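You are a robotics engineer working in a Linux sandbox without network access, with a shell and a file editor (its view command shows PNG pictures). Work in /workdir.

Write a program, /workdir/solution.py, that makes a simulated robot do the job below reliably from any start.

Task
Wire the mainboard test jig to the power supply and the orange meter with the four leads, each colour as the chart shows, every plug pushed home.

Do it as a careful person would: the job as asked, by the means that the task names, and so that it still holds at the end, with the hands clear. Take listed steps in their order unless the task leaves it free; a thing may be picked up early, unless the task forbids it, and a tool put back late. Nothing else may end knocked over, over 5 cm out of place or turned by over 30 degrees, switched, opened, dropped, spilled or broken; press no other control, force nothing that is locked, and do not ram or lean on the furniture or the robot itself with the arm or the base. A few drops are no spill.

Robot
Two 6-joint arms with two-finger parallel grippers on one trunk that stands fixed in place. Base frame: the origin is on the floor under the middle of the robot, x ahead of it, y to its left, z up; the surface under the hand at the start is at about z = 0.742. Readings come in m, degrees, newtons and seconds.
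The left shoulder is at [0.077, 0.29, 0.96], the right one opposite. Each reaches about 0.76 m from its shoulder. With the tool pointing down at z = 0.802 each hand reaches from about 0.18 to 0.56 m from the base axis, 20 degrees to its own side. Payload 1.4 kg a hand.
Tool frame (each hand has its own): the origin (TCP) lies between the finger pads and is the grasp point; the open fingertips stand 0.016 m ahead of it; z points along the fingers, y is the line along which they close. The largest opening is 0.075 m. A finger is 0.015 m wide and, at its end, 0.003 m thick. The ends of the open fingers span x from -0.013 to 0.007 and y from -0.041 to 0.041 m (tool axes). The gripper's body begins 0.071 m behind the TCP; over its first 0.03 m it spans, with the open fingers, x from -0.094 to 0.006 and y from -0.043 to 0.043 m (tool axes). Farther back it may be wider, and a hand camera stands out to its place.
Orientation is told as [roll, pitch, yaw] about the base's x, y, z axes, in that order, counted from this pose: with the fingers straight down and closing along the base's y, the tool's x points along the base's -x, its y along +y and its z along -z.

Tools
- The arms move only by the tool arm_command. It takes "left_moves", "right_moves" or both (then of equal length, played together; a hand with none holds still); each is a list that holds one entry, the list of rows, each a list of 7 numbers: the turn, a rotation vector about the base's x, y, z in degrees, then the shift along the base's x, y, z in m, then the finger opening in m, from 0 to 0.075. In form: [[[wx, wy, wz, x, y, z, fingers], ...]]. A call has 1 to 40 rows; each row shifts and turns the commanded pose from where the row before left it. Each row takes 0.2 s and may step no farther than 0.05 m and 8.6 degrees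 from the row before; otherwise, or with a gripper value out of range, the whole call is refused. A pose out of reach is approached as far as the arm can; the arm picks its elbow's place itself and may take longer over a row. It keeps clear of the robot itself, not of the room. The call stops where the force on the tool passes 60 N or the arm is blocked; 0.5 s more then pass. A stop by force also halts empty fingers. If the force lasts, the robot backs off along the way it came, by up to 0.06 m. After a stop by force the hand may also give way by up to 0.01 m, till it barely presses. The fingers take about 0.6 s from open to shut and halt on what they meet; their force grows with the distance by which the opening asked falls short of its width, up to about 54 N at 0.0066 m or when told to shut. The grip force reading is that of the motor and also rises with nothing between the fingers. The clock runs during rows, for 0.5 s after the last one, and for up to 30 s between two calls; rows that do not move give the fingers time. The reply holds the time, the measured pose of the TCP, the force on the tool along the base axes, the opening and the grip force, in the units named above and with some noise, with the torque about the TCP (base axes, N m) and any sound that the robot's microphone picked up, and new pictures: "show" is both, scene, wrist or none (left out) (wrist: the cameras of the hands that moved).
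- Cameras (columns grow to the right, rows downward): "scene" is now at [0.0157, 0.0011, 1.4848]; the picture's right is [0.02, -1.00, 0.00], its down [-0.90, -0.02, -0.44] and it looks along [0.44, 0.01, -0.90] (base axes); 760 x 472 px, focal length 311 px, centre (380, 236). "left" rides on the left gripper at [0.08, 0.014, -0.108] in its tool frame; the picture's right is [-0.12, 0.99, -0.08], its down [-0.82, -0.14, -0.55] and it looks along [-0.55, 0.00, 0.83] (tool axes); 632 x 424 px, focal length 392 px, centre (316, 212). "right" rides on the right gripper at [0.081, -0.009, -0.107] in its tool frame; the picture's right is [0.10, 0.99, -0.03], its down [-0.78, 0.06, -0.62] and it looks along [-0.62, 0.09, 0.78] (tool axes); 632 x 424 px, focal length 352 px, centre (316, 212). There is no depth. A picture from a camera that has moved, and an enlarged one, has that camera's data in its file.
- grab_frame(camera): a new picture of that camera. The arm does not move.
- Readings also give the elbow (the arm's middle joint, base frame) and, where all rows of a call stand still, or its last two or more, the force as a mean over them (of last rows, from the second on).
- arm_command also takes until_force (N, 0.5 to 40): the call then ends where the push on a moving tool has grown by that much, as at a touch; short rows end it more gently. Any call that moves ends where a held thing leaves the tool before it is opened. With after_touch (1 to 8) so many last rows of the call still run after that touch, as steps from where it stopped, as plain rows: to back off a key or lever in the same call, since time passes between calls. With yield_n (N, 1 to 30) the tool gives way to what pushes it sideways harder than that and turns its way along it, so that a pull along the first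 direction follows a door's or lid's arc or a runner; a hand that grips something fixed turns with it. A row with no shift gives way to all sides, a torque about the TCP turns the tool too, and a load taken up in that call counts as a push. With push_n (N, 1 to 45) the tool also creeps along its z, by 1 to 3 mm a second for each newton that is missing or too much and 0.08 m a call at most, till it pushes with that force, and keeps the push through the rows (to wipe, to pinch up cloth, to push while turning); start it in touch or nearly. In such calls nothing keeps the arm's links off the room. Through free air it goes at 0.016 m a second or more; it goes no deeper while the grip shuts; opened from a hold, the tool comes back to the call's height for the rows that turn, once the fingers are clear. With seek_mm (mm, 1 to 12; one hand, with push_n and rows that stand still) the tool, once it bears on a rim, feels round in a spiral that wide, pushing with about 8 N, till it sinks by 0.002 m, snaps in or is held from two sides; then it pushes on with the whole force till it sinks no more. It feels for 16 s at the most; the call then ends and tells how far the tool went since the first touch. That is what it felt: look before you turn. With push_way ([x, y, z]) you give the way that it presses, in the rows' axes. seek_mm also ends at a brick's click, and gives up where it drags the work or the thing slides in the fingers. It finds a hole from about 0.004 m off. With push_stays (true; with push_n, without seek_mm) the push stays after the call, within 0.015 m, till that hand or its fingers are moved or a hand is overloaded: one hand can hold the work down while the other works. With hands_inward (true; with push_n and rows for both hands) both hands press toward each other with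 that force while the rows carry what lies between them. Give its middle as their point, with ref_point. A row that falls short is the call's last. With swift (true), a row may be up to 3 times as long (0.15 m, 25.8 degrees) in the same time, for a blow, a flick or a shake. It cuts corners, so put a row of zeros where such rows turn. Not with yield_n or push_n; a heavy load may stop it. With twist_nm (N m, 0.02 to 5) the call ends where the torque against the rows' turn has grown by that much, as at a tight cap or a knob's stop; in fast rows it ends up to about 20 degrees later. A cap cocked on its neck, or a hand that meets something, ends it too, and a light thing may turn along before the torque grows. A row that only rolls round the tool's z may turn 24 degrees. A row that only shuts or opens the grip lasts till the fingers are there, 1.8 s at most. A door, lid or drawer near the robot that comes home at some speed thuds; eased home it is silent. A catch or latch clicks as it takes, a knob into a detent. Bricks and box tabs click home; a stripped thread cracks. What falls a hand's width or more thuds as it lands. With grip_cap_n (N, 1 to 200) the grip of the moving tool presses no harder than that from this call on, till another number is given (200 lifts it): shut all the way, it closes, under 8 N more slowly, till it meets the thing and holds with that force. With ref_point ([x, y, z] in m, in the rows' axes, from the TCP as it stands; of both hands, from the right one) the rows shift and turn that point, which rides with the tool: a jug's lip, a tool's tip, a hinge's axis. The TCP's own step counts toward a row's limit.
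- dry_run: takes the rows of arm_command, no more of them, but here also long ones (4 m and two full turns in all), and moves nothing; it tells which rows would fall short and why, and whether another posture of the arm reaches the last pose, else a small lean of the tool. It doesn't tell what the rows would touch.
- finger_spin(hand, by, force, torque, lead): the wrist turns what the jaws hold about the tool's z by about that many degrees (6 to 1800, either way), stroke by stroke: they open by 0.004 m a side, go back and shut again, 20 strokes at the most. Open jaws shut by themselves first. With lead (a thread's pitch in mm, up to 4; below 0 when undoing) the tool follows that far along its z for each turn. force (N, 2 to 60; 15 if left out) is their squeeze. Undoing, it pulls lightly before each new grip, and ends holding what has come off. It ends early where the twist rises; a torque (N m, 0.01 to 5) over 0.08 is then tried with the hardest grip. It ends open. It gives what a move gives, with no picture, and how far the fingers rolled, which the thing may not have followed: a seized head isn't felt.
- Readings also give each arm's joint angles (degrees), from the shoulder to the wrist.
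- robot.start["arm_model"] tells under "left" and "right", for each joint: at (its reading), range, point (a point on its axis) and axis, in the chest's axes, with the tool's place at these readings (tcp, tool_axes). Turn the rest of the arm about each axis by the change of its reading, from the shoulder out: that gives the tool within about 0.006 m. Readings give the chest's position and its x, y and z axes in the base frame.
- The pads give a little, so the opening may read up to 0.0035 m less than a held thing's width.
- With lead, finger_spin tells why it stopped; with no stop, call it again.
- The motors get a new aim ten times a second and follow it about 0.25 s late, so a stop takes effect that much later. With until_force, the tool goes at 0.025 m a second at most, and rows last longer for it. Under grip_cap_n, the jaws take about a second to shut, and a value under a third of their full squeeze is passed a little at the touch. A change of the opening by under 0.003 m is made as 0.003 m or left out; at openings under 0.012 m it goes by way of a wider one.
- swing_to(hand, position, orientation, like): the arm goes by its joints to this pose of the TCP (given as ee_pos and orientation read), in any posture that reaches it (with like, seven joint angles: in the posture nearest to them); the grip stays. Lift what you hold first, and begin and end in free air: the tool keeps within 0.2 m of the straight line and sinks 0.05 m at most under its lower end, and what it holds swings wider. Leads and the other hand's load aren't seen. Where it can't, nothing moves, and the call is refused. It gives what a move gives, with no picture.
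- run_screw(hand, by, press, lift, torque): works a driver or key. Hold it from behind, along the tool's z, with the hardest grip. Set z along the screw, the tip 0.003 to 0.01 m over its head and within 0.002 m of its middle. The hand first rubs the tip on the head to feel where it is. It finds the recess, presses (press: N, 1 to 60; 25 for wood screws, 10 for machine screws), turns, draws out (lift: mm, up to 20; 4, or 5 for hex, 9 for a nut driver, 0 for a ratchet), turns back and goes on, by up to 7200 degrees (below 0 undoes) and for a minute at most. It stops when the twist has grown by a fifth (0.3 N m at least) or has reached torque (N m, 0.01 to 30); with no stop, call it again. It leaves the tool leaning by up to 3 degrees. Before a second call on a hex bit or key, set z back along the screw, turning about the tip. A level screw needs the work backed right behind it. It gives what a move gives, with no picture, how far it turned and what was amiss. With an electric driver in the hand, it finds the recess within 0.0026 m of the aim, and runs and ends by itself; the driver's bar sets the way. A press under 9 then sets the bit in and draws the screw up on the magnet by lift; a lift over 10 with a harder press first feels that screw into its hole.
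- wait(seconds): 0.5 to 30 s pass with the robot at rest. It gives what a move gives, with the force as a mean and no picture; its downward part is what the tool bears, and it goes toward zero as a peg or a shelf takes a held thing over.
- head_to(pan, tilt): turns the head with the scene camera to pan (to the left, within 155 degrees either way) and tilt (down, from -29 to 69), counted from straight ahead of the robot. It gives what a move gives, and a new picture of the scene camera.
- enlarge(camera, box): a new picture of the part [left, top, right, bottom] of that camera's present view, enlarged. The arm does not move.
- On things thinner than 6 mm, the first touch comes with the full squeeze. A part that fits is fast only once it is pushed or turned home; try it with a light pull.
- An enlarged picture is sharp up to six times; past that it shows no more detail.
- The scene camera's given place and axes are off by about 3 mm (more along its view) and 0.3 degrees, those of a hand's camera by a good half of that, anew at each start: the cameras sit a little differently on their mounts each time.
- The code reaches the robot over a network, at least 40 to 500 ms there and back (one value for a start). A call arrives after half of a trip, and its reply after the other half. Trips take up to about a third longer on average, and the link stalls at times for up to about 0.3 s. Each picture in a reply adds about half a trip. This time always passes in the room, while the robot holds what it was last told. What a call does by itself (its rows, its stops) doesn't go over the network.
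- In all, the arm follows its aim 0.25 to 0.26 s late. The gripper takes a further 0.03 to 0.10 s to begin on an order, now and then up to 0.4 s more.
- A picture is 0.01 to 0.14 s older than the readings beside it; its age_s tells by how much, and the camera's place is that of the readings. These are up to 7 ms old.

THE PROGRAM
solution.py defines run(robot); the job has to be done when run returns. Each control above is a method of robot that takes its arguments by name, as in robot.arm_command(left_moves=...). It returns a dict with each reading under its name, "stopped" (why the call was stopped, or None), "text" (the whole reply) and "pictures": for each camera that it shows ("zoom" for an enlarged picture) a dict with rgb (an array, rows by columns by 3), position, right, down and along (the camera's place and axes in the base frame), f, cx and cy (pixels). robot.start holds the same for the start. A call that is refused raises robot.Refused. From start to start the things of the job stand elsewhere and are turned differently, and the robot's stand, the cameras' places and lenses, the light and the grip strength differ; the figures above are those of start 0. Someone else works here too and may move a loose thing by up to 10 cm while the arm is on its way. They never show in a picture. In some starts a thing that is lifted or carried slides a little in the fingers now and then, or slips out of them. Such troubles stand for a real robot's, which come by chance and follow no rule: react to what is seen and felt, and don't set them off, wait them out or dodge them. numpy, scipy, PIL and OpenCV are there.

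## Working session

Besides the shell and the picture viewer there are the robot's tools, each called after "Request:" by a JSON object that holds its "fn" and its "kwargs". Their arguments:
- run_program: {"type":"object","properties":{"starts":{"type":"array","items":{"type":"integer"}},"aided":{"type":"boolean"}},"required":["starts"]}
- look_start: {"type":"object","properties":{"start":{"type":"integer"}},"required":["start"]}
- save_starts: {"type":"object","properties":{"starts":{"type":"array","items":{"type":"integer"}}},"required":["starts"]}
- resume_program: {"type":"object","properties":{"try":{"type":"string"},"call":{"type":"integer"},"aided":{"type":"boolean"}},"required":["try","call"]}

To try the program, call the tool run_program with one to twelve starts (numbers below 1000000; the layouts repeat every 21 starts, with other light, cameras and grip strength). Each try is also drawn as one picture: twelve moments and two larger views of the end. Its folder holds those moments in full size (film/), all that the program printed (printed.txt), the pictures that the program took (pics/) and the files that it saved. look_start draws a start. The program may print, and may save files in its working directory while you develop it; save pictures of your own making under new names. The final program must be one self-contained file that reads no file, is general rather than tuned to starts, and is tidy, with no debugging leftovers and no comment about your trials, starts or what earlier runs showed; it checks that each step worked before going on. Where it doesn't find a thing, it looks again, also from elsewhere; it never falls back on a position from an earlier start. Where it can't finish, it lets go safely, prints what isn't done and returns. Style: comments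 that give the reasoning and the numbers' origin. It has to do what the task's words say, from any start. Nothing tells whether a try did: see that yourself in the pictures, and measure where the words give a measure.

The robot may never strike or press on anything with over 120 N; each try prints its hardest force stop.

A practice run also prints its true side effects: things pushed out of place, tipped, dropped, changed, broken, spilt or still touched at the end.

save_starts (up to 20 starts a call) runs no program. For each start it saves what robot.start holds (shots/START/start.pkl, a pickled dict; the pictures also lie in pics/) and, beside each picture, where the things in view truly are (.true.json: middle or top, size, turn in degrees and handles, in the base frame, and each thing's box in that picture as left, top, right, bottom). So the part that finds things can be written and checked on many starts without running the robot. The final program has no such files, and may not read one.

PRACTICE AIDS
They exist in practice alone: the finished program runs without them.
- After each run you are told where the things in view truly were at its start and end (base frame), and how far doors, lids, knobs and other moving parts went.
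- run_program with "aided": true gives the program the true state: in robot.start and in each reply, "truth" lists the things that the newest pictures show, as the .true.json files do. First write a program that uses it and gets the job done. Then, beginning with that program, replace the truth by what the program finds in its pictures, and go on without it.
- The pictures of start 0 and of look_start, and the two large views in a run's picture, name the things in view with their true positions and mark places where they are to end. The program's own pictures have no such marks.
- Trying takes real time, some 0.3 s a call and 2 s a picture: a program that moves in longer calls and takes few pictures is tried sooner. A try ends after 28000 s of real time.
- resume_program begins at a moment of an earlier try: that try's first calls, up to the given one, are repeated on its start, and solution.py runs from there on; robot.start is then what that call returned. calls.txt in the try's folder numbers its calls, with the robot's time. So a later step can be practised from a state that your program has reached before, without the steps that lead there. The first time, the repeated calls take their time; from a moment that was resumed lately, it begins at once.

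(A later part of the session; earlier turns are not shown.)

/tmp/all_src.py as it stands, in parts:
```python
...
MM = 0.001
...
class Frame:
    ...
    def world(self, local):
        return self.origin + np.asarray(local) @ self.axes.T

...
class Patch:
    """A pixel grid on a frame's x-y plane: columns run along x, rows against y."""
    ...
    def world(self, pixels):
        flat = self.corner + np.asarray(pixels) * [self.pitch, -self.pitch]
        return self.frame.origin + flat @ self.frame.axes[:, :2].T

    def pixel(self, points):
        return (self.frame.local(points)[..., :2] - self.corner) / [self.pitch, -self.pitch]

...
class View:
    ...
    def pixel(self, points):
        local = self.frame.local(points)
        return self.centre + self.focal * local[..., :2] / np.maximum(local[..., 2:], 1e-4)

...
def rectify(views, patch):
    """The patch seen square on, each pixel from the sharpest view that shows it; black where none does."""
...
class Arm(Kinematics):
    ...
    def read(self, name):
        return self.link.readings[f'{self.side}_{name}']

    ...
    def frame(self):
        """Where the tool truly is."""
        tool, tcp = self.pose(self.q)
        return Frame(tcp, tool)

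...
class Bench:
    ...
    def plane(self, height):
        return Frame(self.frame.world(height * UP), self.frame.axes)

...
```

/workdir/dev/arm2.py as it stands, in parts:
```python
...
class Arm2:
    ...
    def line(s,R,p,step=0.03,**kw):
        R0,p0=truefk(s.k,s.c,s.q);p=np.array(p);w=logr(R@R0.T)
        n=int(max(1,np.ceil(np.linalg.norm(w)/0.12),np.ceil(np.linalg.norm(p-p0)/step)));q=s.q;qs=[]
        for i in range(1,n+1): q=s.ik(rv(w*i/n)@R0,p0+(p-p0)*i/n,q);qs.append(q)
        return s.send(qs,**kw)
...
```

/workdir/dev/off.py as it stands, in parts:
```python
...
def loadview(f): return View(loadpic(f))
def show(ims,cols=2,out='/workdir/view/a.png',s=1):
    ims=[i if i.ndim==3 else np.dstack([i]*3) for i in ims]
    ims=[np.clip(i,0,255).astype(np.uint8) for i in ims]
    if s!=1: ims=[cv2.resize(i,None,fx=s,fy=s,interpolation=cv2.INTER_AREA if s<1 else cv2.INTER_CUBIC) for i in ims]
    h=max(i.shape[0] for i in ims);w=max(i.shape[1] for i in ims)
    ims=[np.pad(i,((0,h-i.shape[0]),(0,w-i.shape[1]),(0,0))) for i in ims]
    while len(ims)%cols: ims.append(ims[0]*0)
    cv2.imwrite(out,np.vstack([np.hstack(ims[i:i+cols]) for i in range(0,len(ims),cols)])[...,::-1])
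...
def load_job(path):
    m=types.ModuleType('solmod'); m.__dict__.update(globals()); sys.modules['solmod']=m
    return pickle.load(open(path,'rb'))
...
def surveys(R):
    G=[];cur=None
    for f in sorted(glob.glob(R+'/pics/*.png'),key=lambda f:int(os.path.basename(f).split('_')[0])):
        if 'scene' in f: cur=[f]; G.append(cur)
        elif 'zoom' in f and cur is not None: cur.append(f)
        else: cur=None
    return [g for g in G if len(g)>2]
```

```bash
cd /workdir && cat src/f_plan.py src/g_calib.py src/h_hold.py
```

```text
# ---------------------------------------------------------------- keeping clear

FINGERTIPS = 16 * MM * UP       # in the tool's frame
SELF_GAP = 18 * MM              # the robot stops an arm this far short of its own parts


def hand_shape(opening):
    """Spheres (tool frame) that cover the gripper, measured from its outline in pictures.

    Their radii include a margin that grows away from the fingertips, as the effect of a wrong lean does."""
    depths = np.array([16, 10, 3, -4, -12, -20, -28, -36, -43, -50]) * MM
    heels = np.interp(-depths, np.array([-16, 33.5, 43.5, 49]) * MM, np.array([-5.5, -54.5, -74.5, -94]) * MM)
    thicknesses = np.interp(-depths, np.array([-16, 3, 20, 35, 50]) * MM, np.array([3, 7, 13, 20, 28]) * MM)
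    spheres = [(x, side * (opening / 2 + thickness), z, 0)
               for z, heel, thickness in zip(depths, heels, thicknesses)
               for x in np.linspace(heel, 6 * MM, 2 + int(-heel / 0.016)) for side in (-1, 1)]
    spheres += zip(*grid(np.linspace(-0.094, 0.006, 4), np.linspace(-0.045, 0.045, 4), [-0.055, -0.085], [0]))
    spheres += [(-0.044, 0, z, 0.028) for z in (-0.11, -0.14)]                          # motors
    spheres += [(x, 0, -0.122, 0.002) for x in (0.02, 0.055)]                           # the camera's stalk
    spheres += [(0.087, y, -0.12, 0.008) for y in (-0.009, 0.009)]                      # camera
    spheres = np.array(spheres)
    return spheres[:, :3], spheres[:, 3] + 0.06 * norm(spheres[:, :3] - FINGERTIPS)


class Pilot:
    """Finds and takes ways for one arm that touch nothing."""

    def __init__(self, arm, bench):
        self.arm, self.bench = arm, bench
        self.random = np.random.default_rng(0)
        self.mate = None            # the other arm's pilot
        self.colour = None          # of the lead that is being worked on
        self.hold = None            # the tool's frame within the plug's, while the fingers are shut on that lead

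    def parked(self):
        return np.abs(self.arm.q - Arm.PARK).max() < 10 * DEG

    def obstacles(self):
        frame, foot = self.bench.frame, self.arm.foot
        plugs = [Box(Frame.level(plug.middle, plug.azimuth), [-0.02, -0.006, -0.006], [0.015, 0.006, 0.006])
                 for plug in self.bench.plugs if plug.score and plug.colour != self.colour]
        return self.bench.devices() + plugs + [
            Box(frame, [-2, -2, -1], [2, 2, 0]),                    # bench top
            Box(frame, [-2, 0.165, 0], [2, 2, 2]),                  # back wall
            Box(frame, [-2, -2, 0], [-0.6, 2, 2]),                  # side wall with the door and its lever
            Box(frame, [-2, -0.02, 0.56], [2, 2, 2]),               # shelves
            Box(self.bench.chart.frame, [-0.215, 0, -0.1], [0.215, 0.35, 0.005]),
            Box(BASE, BASE_PLATE.low, BASE_PLATE.high + SELF_GAP),
            Box(BASE, [-0.2, -0.07, 0], [0.02, 0.07, 2]),           # mast and head
            Box(Frame.level(foot, 0), [-0.06, -0.06, -0.2], [0.07, 0.06, 0.05])]        # own shoulder

    def spheres(self, q, opening):
        """For each row of joint angles, the centres of spheres that cover the hand, a held pin and the forearm."""
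        centres, radii = hand_shape(opening)
        if self.hold:
            centres = np.vstack([centres, self.hold.local([PLUG_LENGTH / 2 + PIN_LENGTH, 0, 0])])
            radii = np.r_[radii, 2 * MM]
        tool, tcp = self.arm.pose(q)
        joints, axes, _, _ = self.arm.chain(q)
        motor = joints[:, 4] - 0.065 * axes[:, 4]       # it stands out along the wrist's yaw axis
        limb = np.stack([*np.linspace(joints[:, 2], joints[:, 3], 6), joints[:, 4], motor], 1)
        return np.concatenate([tcp[:, None] + centres @ np.swapaxes(tool, 1, 2), limb], 1), np.r_[radii, [0.05] * 8]

    def gaps(self, q, opening):
        """The gap between the arm and each obstacle. If a held lead's other end is in, its slack counts as one too."""
        centres, radii = self.spheres(q, opening)
        gaps = [(box.distance(centres) - radii).min(1) for box in self.obstacles()]
        if self.hold:
            gaps.append(self.bench.slack(self.colour, self.arm.pose(q)[1]))
        if not self.mate.parked():
            gaps.append(self.gap_to_mate(centres, radii) - SELF_GAP)
        return np.array(gaps)

    def clearance(self, q, opening):
        return self.gaps(q, opening).min(0)

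    def gap_to_mate(self, centres, radii):
        (others,), sizes = self.mate.spheres(self.mate.arm.q[None], PLUG_WIDTH)
        return np.min([(norm(centres - other) - radii).min(1) - size for other, size in zip(others, sizes)], axis=0)

    def room(self, q, opening):
        """Like `clearance`, but -1 for poses within 3 degrees of a joint's limit."""
        room, reached = np.full(len(q), -1.0), self.arm.slack(q) > 3 * DEG
        if reached.any():
            room[reached] = self.clearance(q[reached], opening)
        return room

    def altitude(self, q):
        """The height of the arm's lowest point over the bench."""
        centres, radii = self.spheres(q, self.arm.opening)
        return (centres[..., 2] - radii).min(1) - self.bench.height

    def postures(self, points, low, high):
        """Tool axes for an arm that is turned toward each point, drawn from a range of the hand's pitch (180 is
        straight down) and the wrist's yaw and roll, in degrees."""
        pitch, yaw, roll = self.random.uniform(low, high, (len(points), 3)).T * DEG
        return self.arm.chain(np.c_[azimuth_of(points - self.arm.foot), pitch, 0 * yaw, 0 * yaw, yaw, roll]).tool

    def leg(self, start, end, straight):
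        """Joint angles on which the tool turns as the joints would turn it, while the TCP may be made to go straight."""
        path = np.linspace(start, end, 3 + int(np.abs(end - start).max() / (4 * DEG)))
        if straight:
            _, _, tool, tcp = self.arm.chain(path)
            path = self.arm.angles(tool, np.linspace(tcp[0], tcp[-1], len(tcp)))
        return path[1:]

    def go(self, goal, margin=0.02):
        """Go straight if that is free, else by way of a point that is sought ever farther from the middle.

        Straight legs drag a lead about the least, but a wrist that is bent far aside cannot always follow them."""
        arm, start = self.arm, self.arm.q
        ends = np.array([start, goal])
        margin = min(margin, self.clearance(ends, arm.opening).min() - 2 * MM)
        floor = min(ARCH_HEIGHT, *self.altitude(ends)) - 0.02
        for straight, spread in itertools.product([True, False] * 2, np.linspace(0, 1, 150)):
            via = ends.mean(0) + spread * self.random.normal(0, 0.4, 6)
            if straight:
                middle = arm.chain(ends).tcp.mean(0) + spread * self.random.normal([0, 0, 0.1], [0.12, 0.12, 0.06])
                via = arm.angles(arm.chain(via).tool, middle)
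            path = np.vstack([self.leg(start, via, straight), self.leg(via, goal, straight)])
            if (np.abs(np.diff(path, axis=0)).max() < 12 * DEG and
                    arm.slack(path).min() > min(0, arm.slack(start) - DEG) and
                    self.altitude(path).min() > floor and self.clearance(path, arm.opening).min() > margin):
                return arm.move(path)
        raise Failed(f'no free way was found for the {arm.side} arm')

    def raised(self, q):
        """The pose straight over q that is above the arches of the leads, or as near to that as there is room."""
        tool, tcp = self.arm.pose(q)
        rises = np.linspace(0, max(ARCH_HEIGHT - self.altitude(q[None])[0], 0), 10)
        poses = self.arm.solve(tool, tcp + np.outer(rises, UP))
        room = self.room(poses, self.arm.opening)
        return poses[np.argmin(np.r_[room[1:] > np.clip(room[0] - 2 * MM, 0, 0.01), False])]

    def hop(self, goal):
        """Go up, over and down: a cable that is met from above gives way, but one met from the side is dragged along."""
        for pose in (self.raised(self.arm.q), self.raised(goal)):
            if min(np.abs(pose - self.arm.q).max(), np.abs(pose - goal).max()) > 2 * DEG:
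                self.go(pose)
        self.go(goal)


# ---------------------------------------------------------------- calibration

def calibrate_mount(arm):
    """Shift the hand camera's place so that it sees the open fingertips, dark against the wall, where they are."""
    tool = arm.frame()
    # A tip's rounded end lies 1.6 mm outside the pad's face.
    tips = tool.world([[5 * MM, side * (arm.read('grip_width') / 2 + 1.6 * MM), 16 * MM] for side in (-1, 1)])
    rays = []
    for tip in tips:
        view = arm.look(tip, 1200)[-1]
        grey = cv2.GaussianBlur(cv2.cvtColor(view.rgb, cv2.COLOR_RGB2GRAY), (0, 0), 1)
        per_mm = view.focal * MM / norm(tip - view.frame.origin)
        near = pixels_of(np.ones_like(grey))
        near = near[norm(near - view.pixel(tip)) < 8 * per_mm]
        shades = grey[near[:, 1], near[:, 0]]
        finger = near[shades <= (np.percentile(shades, 1) + np.median(shades)) / 2]
        from_end = finger @ unit(view.pixel(tip - MM * tool.axes[:, 0]) - view.pixel(tip))
        rays.append(view.ray(finger[from_end < from_end.min() + 1.2 * per_mm].mean(0)))
    shift = least_squares(lambda x: np.cross((tips - view.frame.origin) / MM - x, rays).ravel(), np.zeros(3)).x * MM
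    print('mount', shift @ tool.axes * 1e3)
    if norm(shift) < 12 * MM:       # more than that is no mounting error but something dark behind the fingers
        arm.mount = Frame(arm.mount.origin + shift @ tool.axes, arm.mount.axes)


def features(views, patch):
    """SIFT features of a flat surface seen square on: their places, angles and descriptors."""
    grey = cv2.cvtColor(rectify(views, patch), cv2.COLOR_RGB2GRAY)
    keys, descriptors = cv2.SIFT_create(contrastThreshold=0.02).detectAndCompute(grey, None)
    return patch.world(np.reshape([key.pt for key in keys], (-1, 2))), [key.angle * DEG for key in keys], descriptors


def match(view, patch, reference):
    """Pixels of `view` that show the reference features of a patch, and those features' places."""
    margin = np.array([-0.04, 0.04])        # an uncalibrated hand camera is off by up to this much
    low, high = patch.frame.local(patch.world([[0, patch.shape[0]], [patch.shape[1], 0]]))
    points, angles, descriptors = features([view], Patch(patch.frame, [low[0], high[0]] + margin,
                                                         [low[1], high[1]] + margin, patch.pitch))
    places, known_angles, known = reference
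    if min(len(points), len(places)) > 10:
        pairs = [(a.queryIdx, a.trainIdx) for a, b in cv2.BFMatcher().knnMatch(descriptors, known, 2)
                 if a.distance < 0.85 * b.distance and
                 abs(wrapped(angles[a.queryIdx] - known_angles[a.trainIdx])) < 25 * DEG]
        if len(pairs) > 10:
            seen, meant = np.transpose(pairs)
            _, agree = cv2.findHomography(patch.pixel(points[seen]), patch.pixel(places[meant]), cv2.RANSAC, 3)
            agree = agree[:, 0] > 0
            if agree.sum() > 10:
                return view.pixel(points[seen[agree]]), places[meant[agree]]
    return np.zeros((0, 2)), np.zeros((0, 3))


def viewpoints(pilot, count=14):
    """Poses, as unlike each other as can be found, from which the hand camera has the jig or the meter in view."""
    arm, bench, random = pilot.arm, pilot.bench, pilot.random
    sockets = [bench.sockets[name].panel for name in SOCKET_NAMES[3:]]
    targets = random.choice([panel.world([0, 0.06, 0]) for panel in sockets], 4000)
    tool = pilot.postures(targets, [110, -30, -100], [210, 30, 100])
    # The fingers fill the picture's lower half, so the target is put 25 degrees off the tool's axis.
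    sight = arm.mount.origin + np.outer(random.uniform(0.2, 0.28, len(targets)), turn([0, 1, 0], -25 * DEG) @ UP)
    q = arm.solve(tool, targets - apply(tool, sight))
    q = q[pilot.room(q, arm.WIDEST) > 0.035]
    chosen = [arm.PARK]
    for _ in range(count):
        chosen.append(q[norm(q[:, None] - chosen).min(1).argmax()])
    return sorted(chosen[1:], key=lambda pose: pose[5])


def calibrate(pilots, bench):
    """Fit both arms' errors and the bench's height so that all cameras agree on the flat, printed surfaces."""
    scale, meter = bench.scale, bench.sockets['meter COM'].panel
    surfaces = [Patch(bench.plane(scale * JIG_HEIGHT), (-0.135, 0.135), (-0.028, 0.014), 0.5 * MM),
                Patch(meter, (-0.035, 0.035), (-0.012, 0.118), 0.5 * MM),
                Patch(bench.plane(scale * 35 * MM), (-0.105, 0.105), (0.03, 0.1), 0.5 * MM),     # the mainboard
                bench.chart]
    views = bench.photograph(np.vstack([patch.points()[::20, ::20].reshape(-1, 3) for patch in surfaces]))
    references = [features(views, patch) for patch in surfaces]
    shots = []
    for _ in range(2):
        for index, pilot in enumerate(pilots):
            for goal in viewpoints(pilot):
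                try:
                    pilot.go(goal, margin=0.035)
                except Failed as trouble:
                    print(f'Leaving out a viewpoint: {trouble}.')
                    continue
                view = pilot.arm.look()[0]
                pixels, places = zip(*[match(view, *surface) for surface in zip(surfaces, references)])
                surface = np.repeat(range(len(surfaces)), [len(found) for found in pixels])
                shots.append((index, pilot.arm.q, view, np.vstack(pixels), np.vstack(places), surface))
            pilot.go(pilot.arm.PARK, margin=0.035)
        useful = np.bincount([shot[0] for shot in shots if len(shot[3])], minlength=2)
        if useful.min() >= 7 and fit_errors([pilot.arm for pilot in pilots], bench, shots):
            return
    raise Failed('the cameras could not be brought to agree')


def fit_errors(arms, bench, shots):
    """Fit the arms' errors to the shots and adopt them; False if they do not explain the shots.

    Each feature lies on its ray from the scene camera. Also unknown is how far along the rays the surfaces lie
    (all together; the meter, the mainboard and the chart each; the chart's two slopes), and for each shot where
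    the first joint, on which no weight bears, stands within its play."""
    angles = np.array([shot[1] for shot in shots])
    spread = np.r_[ERROR_SPREAD, ERROR_SPREAD, 0.012, 0.003, 0.003, 0.02, 0.02, 0.05, [0.002] * len(shots)]

    def unpack(x):
        errors, depths, play = np.split(x * spread, [2 * len(ERROR_SPREAD), -len(shots)])
        return ERROR_MEAN + errors.reshape(2, -1), depths, np.outer(play, np.eye(6)[0])

    def misses(x):
        errors, (stretch, *own, sideways, upward), play = unpack(x)
        poses = [arm.pose(angles + play, error) for arm, error in zip(arms, errors)]
        result = []
        for i, (index, _, view, pixels, places, surface) in enumerate(shots):
            slopes = (surface == 3) * (bench.chart.frame.local(places)[:, :2] @ [sideways, upward] - 0.2 * upward)
            places = places + (places - bench.eye) * (stretch + np.r_[0, own][surface] + slopes)[:, None]
            view.frame = Frame(poses[index][1][i], poses[index][0][i]) @ arms[index].mount
            result.append(view.pixel(places) - pixels)
        return np.vstack(result)

    # The model holds to about a pixel, so a picture counts as 10 such measurements at most.
    share = np.concatenate([np.full(len(shot[3]), 10 / (len(shot[3]) + 20)) for shot in shots])
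    x = np.zeros(len(spread))
    for tolerance in (50, 8, 3):
        weights = np.sqrt(share / (1 + (norm(misses(x)) / tolerance) ** 2))[:, None]
        x = least_squares(lambda x: np.r_[(weights * misses(x)).ravel(), x], x, method='lm', ftol=1e-4).x
    errors, (stretch, *rest), play = unpack(x)
    print('cal', np.median(norm(misses(x))), stretch, np.array(rest), np.round(x, 1))
    if np.median(norm(misses(x))) > 2:
        return False
    for arm, error in zip(arms, errors):
        arm.error = error
    bench.height += stretch * (bench.height - bench.eye[2])
    return True


# ---------------------------------------------------------------- ways of holding and inserting a plug

JAW_GAP = 26 * MM           # the opening round a 12 mm plug: more than the arm errs by, and little room is taken
HOVER = 0.06                # the height from which the hand comes straight down, and to which it lifts

# `pin` is the frame of a plug that is home: its origin is the body's middle, and x points into the socket.
Insertion = namedtuple('Insertion', 'cost pilot hold pin')


def hold_at(lean, camera_ahead, back, thickness):
    """The tool's frame within that of a thing that lies on the bench (x toward its pin, z up).

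    The fingers lean toward the pin, and their tips rest on the bench, `back` behind the thing's middle."""
    axes = turn([0, 1, 0], -lean) @ np.diag([1.0, -1, -1] if camera_ahead else [-1.0, 1, -1])
    tips = np.array([[-12.5, 0, 16], [0, 0, 16], [6, 0, 16]]) * MM @ axes.T      # heel, middle and toe of a fingertip
    return Frame([-back - tips[1, 0], 0, -tips[:, 2].min() - thickness / 2], axes)


def insertions(pilot, name, toward):
    """For each hold with which this arm can bring a plug home in the socket, the best roll about the pin.

    `toward` is the direction in which the cable will leave."""
    arm, bench, panel = pilot.arm, pilot.bench, pilot.bench.sockets[name].panel
    # Leaning farther, the gripper's heel (29 degrees) or its camera (50) would meet the bench at the pick.
    leans = [(lean, True) for lean in range(29, -8, -6)] + [(lean, False) for lean in range(50, -1, -10)]
    rolls = np.arange(-180, 180, 4) * DEG
    pins = panel.axes @ turn(UP, rolls) @ np.transpose([[0, 0, -1], [-1, 0, 0], [0, 1, 0]])
    home = panel.world(bench.scale * PLUG_LENGTH / 2 * UP)
    spare = np.array([6, 6, 14, 20, 20, 12]) * DEG      # by this much the joints are aimed farther for the push
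    options = []
    for lean, camera_ahead in leans:
        hold = hold_at(lean * DEG, camera_ahead, (4 if 'supply' in name else 1) * MM, bench.scale * PLUG_WIDTH)
        poses = [arm.solve(pins @ hold.axes, home + pins @ (hold.origin - [out, 0, 0]))
                 for out in (0, PIN_LENGTH + 12 * MM)]
        room = np.min([pilot.room(q, PLUG_WIDTH + 3 * MM) for q in poses], axis=0)
        # Wanted are room, a straight wrist, range to spare, and that the cable falls away from the hand.
        cost = (np.maximum(8 * MM - room, 0) / (6 * MM)) ** 2 + poses[0][:, 4] ** 2
        cost += (np.minimum(arm.slack(poses[0], spare), 0) / (8 * DEG)) ** 2
        if 'supply' in name:        # the camera should face the panel
            cost += 0.5 * rolls ** 2 + 1.5 * camera_ahead
        else:
            cost += 0.4 * (1 - pins @ hold.axes[:, 2] @ toward)
        best = cost.argmin()
        if room[best] > -10 * MM:
            options.append(Insertion(cost[best], pilot, hold, Frame(home, pins[best])))
    return options


def can_take(pilot, hold, middles, azimuths):
    """Which of these lying plugs the hand can come down on with that hold."""
    axes, able = turn(UP, azimuths), np.ones(len(azimuths), bool)
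    for height in (6 * MM, HOVER):
        if able.any():
            q = pilot.arm.solve(axes[able] @ hold.axes, (middles + axes @ hold.origin)[able] + height * UP)
            able[able] = pilot.room(q, JAW_GAP) > 0
    return able
```

```bash
cd /workdir && ls runs/066_start14 runs/066_start14/film; grep -v '^    press\|^   task\|rolls\|^  touch\|ring' runs/066_start14/printed.txt | cut -c1-200 | head -80; cat surv.py; cat dev/devlib.py dev/d6.py t31.py t32.py
```

```text
runs/066_start14:
calls.txt
film
film.png
hang_1_0.jpg
log.pkl
pics
printed.txt
s0.pkl
s1.pkl
s2.pkl
s3.pkl
solution.py

runs/066_start14/film:
00_0s.png
01_21s.png
02_56s.png
03_93s.png
04_116s.png
05_145s.png
06_191s.png
07_232s.png
08_301s.png
09_406s.png
10_494s.png
11_529s.png
mount [-2.1016 -0.5907  1.7793]
mount [-4.1475  1.2477  3.4047]
cal 0.43175995347327994 -0.0008145930021401382 [ 0.0011  0.0001 -0.0004  0.0016  0.0062] [ 1.1  0.2  0.8  0.4  0.7 -1.4 -0.3  0.4  0.3  0.1 -1.2 -0.4  0.6 -0.6  0.2  0.8 -0.  -1.5  0.1 -0.4  0.1  0.8 
  0.4  0.  -0.   0.1  0.1  0.3 -1.3  0.7 -1.8  0.1 -1.1  1.  -0.2  1.1  0.9 -1.5  0.6  0.4  1.1  0.5 -0.4 -0.1  0.5  0.  -0.3 -1.2  0.4  1.3 -0.3 -0.6  0.7  0.1 -0.6]
KEPT s0 at call 98 t 0 cpu 25
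jig TEST yellow [ 0.36 -0.08] ('right', 0.0, array([0.87, 0.  , 0.48]))
  grip 0.0106 [ 0.8  0.6 -1.2] [-2.6, -1.5, 3.6]
  dangle [-0.01 -0.13  0.54] [-0.  0.  0.] [-0.05  0.01 -0.01] [ 52.  36.  25.  36. -13. -99.] -0.08
  dangle [ 0.35 -0.16  0.51] [ 0.  0. -0.] [-0.04  0.03 -0.01] [  12.  -11.   91.   17.  -24. -107.] -0.06
  dangle [ 0.33 -0.15  0.36] [ 0. -0.  0.] [-0.03  0.03 -0.01] [  22.   -7.  103.   22.   -4. -106.] -0.42
  dangle [ 0.16 -0.12  0.21] [ 0.  0. -0.] [-0.04  0.03 -0.01] [  42.   24.   93.   14.    5. -106.] -0.61
  [152] heard snap stopped None
KEPT s1 at call 164 t 0 cpu 39
jig REF blue [-0.05 -0.23] None
  wipe (array([0.5437, 0.1774, 0.7742]), 3.0898284020391005)
KEPT s2 at call 180 t 0 cpu 47
jig REF blue [-0.05 -0.23] None
  wipe (array([0.5434, 0.1752, 0.7742]), 3.112165655231756)
KEPT s3 at call 196 t 0 cpu 55
jig REF blue [-0.05 -0.23] None
  stage left 7.99 0 [-0.054 -0.234  0.089 -0.197] 111 111
  grip 0.0106 [-1.2  1.2  2.3] [0.2, -1.6, 13.3]
  [224] heard thud, thud stopped None
  [225] heard thud, thud stopped None
Looking again: the blue lead was not found.
Looking again: the blue lead was not found.
Looking again: the blue lead was not found.
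Traceback (most recent call last):
  File "solution.py", line 1955, in run
    job.step(); keep(rb,'s%d'%sum(job.tries.values()),job)
    ~~~~~~~~^^
  File "solution.py", line 1879, in step
    self.survey()
    ~~~~~~~~~~~^^
  File "solution.py", line 1626, in survey
    self.look(self.bench.ground().points()[::50, ::50], 1150, self.bench.survey)
    ~~~~~~~~~^^^^^^^^^^^^^^^^^^^^^^^^^^^^^^^^^^^^^^^^^^^^^^^^^^^^^^^^^^^^^^^^^^^
  File "solution.py", line 1609, in look
    raise Failed('the pictures could not be made sense of')
solmod.Failed: the pictures could not be made sense of

                                                                                                                                                                                                        
exec(open('/workdir/dev/off.py').read())
# usage: surv.py RUN steps(comma) [scale] [cols]
R=sys.argv[1]; steps=[int(x) for x in sys.argv[2].split(',')]; s=float(sys.argv[3]) if len(sys.argv)>3 else 0.5
G=surveys(R); n=len(glob.glob(R+'/s*.pkl')); first=min(int(os.path.basename(f)[1:-4]) for f in glob.glob(R+'/s*.pkl')); G=G[-n:]
ims=[]
for k in steps:
    b=load_job(R+'/s%d.pkl'%k).bench; P=b.ground(); im=rectify([loadview(f) for f in G[k-first]],P)
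    for p in b.plugs:
        cv2.circle(im,tuple(P.pixel(p.middle+0.04*heading(p.azimuth)).astype(int)),5,(0,255,0) if p.score else (255,0,255),-1)
    cv2.putText(im,'s%d'%k,(10,100),0,1.5,(255,0,255),3); ims.append(im[50:])
show(ims,int(sys.argv[4]) if len(sys.argv)>4 else 2,s=s)

import pickle,time,sys,types
np.set_printoptions(precision=4,suppress=True,linewidth=250,legacy='1.25')
class Rec:
    def __init__(s,robot): s.r=robot; s.log=[('start',{},s.strip(robot.start))]; s.Refused=robot.Refused; s.start=robot.start; s.last=robot.start; s.base=0
    def strip(s,r):
        r=dict(r); r['pictures']={c:{k:v for k,v in p.items() if k!='rgb'} for c,p in r.get('pictures',{}).items()}; return r
    def __getattr__(s,n):
        if n.startswith('__'): raise AttributeError(n)
        def f(**k):
            r=getattr(s.r,n)(**k); s.log.append((n,k,s.strip(r))); s.last=r
            if r.get('heard') or r.get('stopped'): print('  [%d] heard'%(len(s.log)-1+s.base),r.get('heard'),'stopped',r.get('stopped'))
            if 'out of reach' in r.get('text',''): print([l for l in r['text'].split(chr(10)) if 'reach' in l])
            return r
        return f
    def save(s): pickle.dump(s.log,open('log.pkl','wb'))
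def _mod():
    m=types.ModuleType('solmod'); m.__dict__.update(globals()); m.__name__='solmod'; sys.modules['solmod']=m
    for v in list(globals().values()):
        if isinstance(v,type) and v.__module__==__name__: v.__module__='solmod'
    Link.__getstate__=lambda s:{'x':0}
def keep(rb,name,state):
    _mod(); pickle.dump(state,open(name+'.pkl','wb')); print('KEPT',name,'at call',len(rb.log)-1+rb.base,'t',round(rb.last.get('time',0)),'cpu',round(time.process_time()))
def back(rb,path):
    _mod(); st=pickle.load(open(path,'rb')); st.link.robot=rb; st.link.readings=rb.start; st.link.snaps=0; st.link.pops=0; return st
def true_plug(rb,near,cam='scene'):
    T=[t for t in rb.last.get('truth',[]) if 'plug' in t['name']]
    return min(T,key=lambda t:norm(t['centre']-near)) if T else None
def plug_of(b,col,i): return sorted([p for p in b.plugs if p.colour==col],key=lambda p:b.frame.local(p.middle)[0])[i]
def tp(rb,near,cam='scene'):
    r=rb.grab_frame(camera=cam); t=true_plug(rb,near)
    return t
RESUME=None
STEPS=40
def run(robot):
    global dangle
    rb=Rec(robot); d0=dangle; snaps=[0]
    def dangle(pilot,spot):
        d0(pilot,spot)
        if snaps[0]%4==0:
            r=rb.head_to(pan=0,tilt=45); im=r['pictures']['scene']['rgb']
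            cv2.imwrite('hang_%d_%d.jpg'%(sum(job.tries.values()),snaps[0]%4),np.uint8(im)[...,::-1])
        snaps[0]+=1
    try:
        if RESUME:
            job=back(rb,RESUME[0]); rb.base=RESUME[1]
            for p in job.pilots:
                if len(p.arm.error)<24: p.arm.error=np.r_[p.arm.error,np.zeros(6)]; p.arm.limits[2,0]=18*DEG
            for k in ('failures','wipes'):
                if not hasattr(job,k): setattr(job,k,Counter())
            job.pilots[0].mate, job.pilots[1].mate = job.pilots[::-1]
            if not hasattr(job,'turns'): job.turns=0; job.bench.misses=[]
            if not hasattr(job.bench,'snapped'): job.bench.snapped=job.snapped
        else:
            job=Job(rb); job.prepare(); keep(rb,'s0',job)
        for i in range(STEPS):
            if not job.open_sockets(): break
            job.step(); keep(rb,'s%d'%sum(job.tries.values()),job)
            if job.bench.unseen: print('UNSEEN',job.bench.unseen)
        job.report()
    except Exception:
        import traceback; print(traceback.format_exc()[-900:])
    finally:
        rb.save(); print(' '*3000)
exec(open('dev/off.py').read())
import re
def state(R,s):
    L=pickle.load(open(R+'/log.pkl','rb')); t=open(R+'/printed.txt').read()
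    c=int(re.search(r'KEPT %s at call (\d+)'%s,t)[1])
    j=load_job(R+'/%s.pkl'%s); j.link.readings=[r for n,a,r in L[:c+1] if 'left_ee_pos' in r][-1]
    j.link.snaps=j.link.pops=0
    if not hasattr(j,'turns'): j.turns=0; j.bench.misses=[]
    return j
if __name__=='__main__':
    new=hand_shape
    def old(o):
        c,r=new(o); c=c.copy(); c[-2:,1]=0; return c,r
    for n in (105,106,107,108,109,110,111,112,113,114,94):
        R=(glob.glob('runs/065_start%d'%n)+glob.glob('runs/063_start%d'%n))[0]
        j=state(R,'s0'); out=[]
        for hand_shape in (old,new):
            out.append([round(float(min((o.cost for o in j.options(k)),default=20)),1) for k in j.wiring])
        print(n,out)
s=open('t31.py').read(); exec(s[:s.index("if __name__")])
class Done(Exception): pass
def pick(pilot,plug,hold,w):
    g=Frame.level(plug.middle,plug.azimuth)@hold; print('   grip at',pilot.bench.frame.local(g.origin).round(3)); pilot.bench.misses.append(g.world(FINGERTIPS))
def lay_down(pilot,place): pass
def rake(*a): pass
for R,s,n in (('runs/065_start92','s9','supply -'),('runs/065_start92','s13','supply -'),('runs/065_start92','s14','supply -'),('runs/065_start92','s16','supply -'),('runs/065_start110','s6','supply +')):
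    j=state(R,s); print(R,s)
    for k in range(3):
        o=j.options(n) or j.options('supply +'); j.turn_to(j.wiring[n])
        j.lay_ready([p for p in j.bench.plugs if p.colour==j.wiring[n]][0],o,0.3+k)
j=state('runs/065_start113','s5'); print(j.supply_turn(['supply -','supply +'])/DEG)
j=state('runs/065_start92','s10'); print(j.supply_turn(['supply -','supply +'])/DEG)
```

```bash
cd /workdir && cat dev/off.py; ls shots | head -50; ls runs | awk -F_ '{print $1}' | uniq | tail -12; ls -d runs/06[3-6]_*
```

```text
import sys,json,glob,os,pickle,time
import numpy as np, cv2
np.set_printoptions(precision=4,suppress=True,linewidth=220)
_src=''.join(open(f).read() for f in sorted(glob.glob('/workdir/src/*.py')))
open('/tmp/all_src.py','w').write(_src)
exec(compile(_src,'/tmp/all_src.py','exec'))
def loadpic(f):
    p=json.load(open(f[:-4]+'.json')); p['rgb']=cv2.imread(f)[...,::-1].copy(); return p
def loadview(f): return View(loadpic(f))
def show(ims,cols=2,out='/workdir/view/a.png',s=1):
    ims=[i if i.ndim==3 else np.dstack([i]*3) for i in ims]
    ims=[np.clip(i,0,255).astype(np.uint8) for i in ims]
    if s!=1: ims=[cv2.resize(i,None,fx=s,fy=s,interpolation=cv2.INTER_AREA if s<1 else cv2.INTER_CUBIC) for i in ims]
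    h=max(i.shape[0] for i in ims);w=max(i.shape[1] for i in ims)
    ims=[np.pad(i,((0,h-i.shape[0]),(0,w-i.shape[1]),(0,0))) for i in ims]
    while len(ims)%cols: ims.append(ims[0]*0)
    cv2.imwrite(out,np.vstack([np.hstack(ims[i:i+cols]) for i in range(0,len(ims),cols)])[...,::-1])
def survey_data(n,run='020'):
    d=f'/workdir/runs/{run}_start{n}'
    Z=[loadview(f) for f in sorted(glob.glob(d+'/pics/*zoom.png'))]
    whole=loadview(sorted(glob.glob(d+'/pics/*scene.png'))[-1])
    log=pickle.load(open(d+'/log.pkl','rb'))
    return whole,Z,log[4][2]['truth']
def shot_truth(n):
    j=json.load(open(glob.glob(f'/workdir/shots/{n%21}/**/*scene*.true.json',recursive=True)[0])); return j if isinstance(j,list) else j.get('things',j)
def bench_of(n):
    whole,Z,truth=survey_data(n)
    b=Bench(None); b.height=np.median([t['foot_top_z'][0] for t in truth if 'plug' in t['name']])
    V=[whole]+Z; b.find_fixtures(V); b.wiring=b.read_chart(V); b.survey(V)
    return b,V,truth
def overlay(b):
    P=b.ground(); im=np.full(P.shape+(3,),200.0)
    for c,m in b.maps.items(): im+=m[...,None]*(np.array(LEAD_COLOURS[c])*140-im)
    im=np.uint8(im)
    for p in b.plugs:
        a=P.pixel(p.middle).astype(int);e=P.pixel(p.middle+0.04*heading(p.azimuth)).astype(int)
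        cv2.line(im,tuple(a),tuple(e),(0,160,0),2);cv2.putText(im,'%.2f'%p.score,tuple(a+[0,-15]),0,0.8,(150,0,150),2)
    return im
class FakeRobot:
    class Refused(Exception): pass
    def __init__(s,n): s.start=pickle.load(open(f'/workdir/shots/{n%21}/start.pkl','rb'))
def fake_arm(n,side):
    class A(Arm):
        fq=Arm.PARK
        @property
        def q(s): return s.fq
        def move(s,path,rest=0): s.path=path; s.fq=path[-1]
    return A(Link(FakeRobot(n)),side)
def scat(x,y,c=None,w=270,h=170,yr=None,line=False):
    im=np.full((h,w,3),255,np.uint8);x=np.asarray(x);y=np.asarray(y);y0,y1=(y.min(),y.max()) if yr is None else (np.median(y)-yr,np.median(y)+yr)
    P=np.c_[10+(w-20)*(x-x.min())/(np.ptp(x)+1e-9),h-14-(h-28)*(y-y0)/(y1-y0+1e-9)].astype(int)
    for i,p in enumerate(P): cv2.circle(im,tuple(p),3,(220,0,0) if c is None or c[i] else (0,0,220),-1)
    if line: cv2.polylines(im,[P.astype(np.int32)],False,(0,0,0))
    cv2.putText(im,'x %.2f..%.2f y %.2f..%.2f'%(x.min(),x.max(),y0,y1),(3,11),0,0.38,(0,0,0));im[-1]=0;im[:,-1]=0;return im
def bench_any(n):
    if n!=10: return bench_of(n or 21)[0]
    V=[loadview(f) for f in sorted(glob.glob(f'/workdir/runs/021_start10/pics/*.png'))[3:12]]
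    b=Bench(None);b.height=0.741;b.find_fixtures(V);b.wiring=b.read_chart(V);b.survey(V);return b
def benches():
    if not os.path.exists('/tmp/benches.pkl'):
        B=[bench_any(n) for n in range(11)]
        for b in B: b.views=None
        pickle.dump(B,open('/tmp/benches.pkl','wb'))
    return pickle.load(open('/tmp/benches.pkl','rb'))
import types
def load_job(path):
    m=types.ModuleType('solmod'); m.__dict__.update(globals()); sys.modules['solmod']=m
    return pickle.load(open(path,'rb'))
def sights(R):
    fs=sorted(glob.glob(R+"/pics/*.png"),key=lambda f:int(os.path.basename(f).split("_")[0]))
    return [(a,b) for a,b in zip(fs,fs[1:]) if ('left' in a or 'right' in a) and 'zoom' in b][4:]
def surveys(R):
    G=[];cur=None
    for f in sorted(glob.glob(R+'/pics/*.png'),key=lambda f:int(os.path.basename(f).split('_')[0])):
        if 'scene' in f: cur=[f]; G.append(cur)
        elif 'zoom' in f and cur is not None: cur.append(f)
        else: cur=None
    return [g for g in G if len(g)>2]
0
1
10
2
3
4
5
6
7
8
9
055
056
057
058
059
060
061
062
063
064
065
066
runs/063_start107
runs/063_start72
runs/063_start84
runs/063_start85
runs/063_start87
runs/063_start88
runs/063_start89
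runs/063_start90
runs/063_start91
runs/063_start92
runs/063_start93
runs/063_start94
runs/064_start85
runs/064_start87
runs/064_start88
runs/064_start89
runs/064_start90
runs/064_start91
runs/064_start93
runs/064_start94
runs/065_start105
runs/065_start106
runs/065_start108
runs/065_start109
runs/065_start110
runs/065_start111
runs/065_start112
runs/065_start113
runs/065_start114
runs/065_start87
runs/065_start89
runs/065_start92
runs/066_start11
runs/066_start113
runs/066_start12
runs/066_start13
runs/066_start134
runs/066_start14
runs/066_start15
runs/066_start16
runs/066_start17
runs/066_start18
runs/066_start19
runs/066_start20
```

View /workdir/runs/066_start14/film.png

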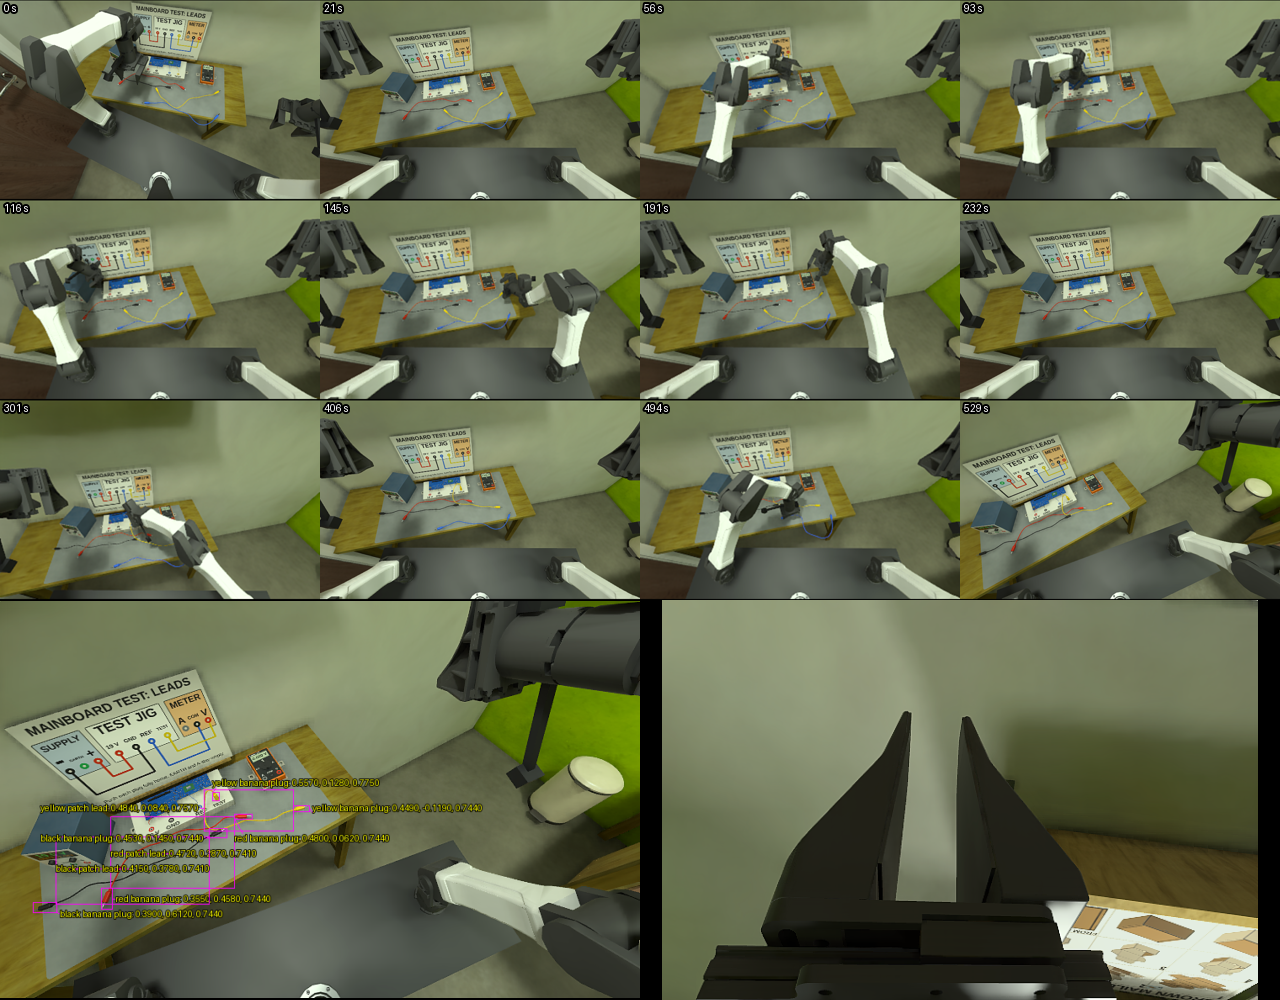

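```bash
cd /workdir && cat > t40.py <<'E'
exec(open('/workdir/dev/off.py').read())
R='runs/066_start14'
G=surveys(R); print([ (os.path.basename(g[0]),len(g)) for g in G])
b=load_job(R+'/s3.pkl').bench
P=Patch(b.plane(0.006),(-0.3,0.55),(-0.38,0.1),0.8*MM)
ims=[rectify([loadview(f) for f in G[k]],P) for k in (-4,-3)]
for im in ims:
    for y in (-0.25,-0.28): cv2.line(im,tuple(P.pixel(b.frame.world([-0.3,y,0])).astype(int)),tuple(P.pixel(b.frame.world([-0.2,y,0])).astype(int)),(255,0,255),1)
show(ims,1)
E
python3 t40.py; sed -n 196,232p runs/066_start14/calls.txt | cut -c1-150
```

```text
[('012_scene.png', 7), ('021_scene.png', 7), ('028_scene.png', 5), ('116_scene.png', 7), ('188_scene.png', 7), ('205_scene.png', 7), ('222_scene.png', 7), ('261_scene.png', 7), ('268_scene.png', 7), ('275_scene.png', 8)]
196 447.9 s enlarge
197 461.3 s arm_command
198 463.9 s arm_command
199 465.2 s arm_command
200 466.4 s arm_command
201 467.8 s arm_command
202 469.1 s arm_command
203 470.3 s arm_command
204 471.5 s arm_command
205 472.8 s arm_command
206 474.0 s arm_command
207 475.3 s arm_command
208 476.5 s arm_command
209 478.0 s arm_command
210 479.6 s arm_command
211 482.3 s arm_command
212 485.6 s arm_command
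213 487.8 s arm_command
214 489.1 s arm_command
215 490.4 s arm_command
216 491.6 s arm_command
217 492.8 s arm_command
218 494.1 s arm_command
219 495.3 s arm_command
220 496.5 s arm_command
221 497.8 s arm_command
222 499.0 s arm_command
223 500.5 s arm_command
224 502.1 s arm_command
225 504.4 s arm_command
226 509.6 s arm_command
227 511.0 s head_to
228 511.5 s enlarge
229 512.0 s enlarge
230 512.5 s enlarge
231 513.0 s enlarge
232 513.5 s enlarge
```

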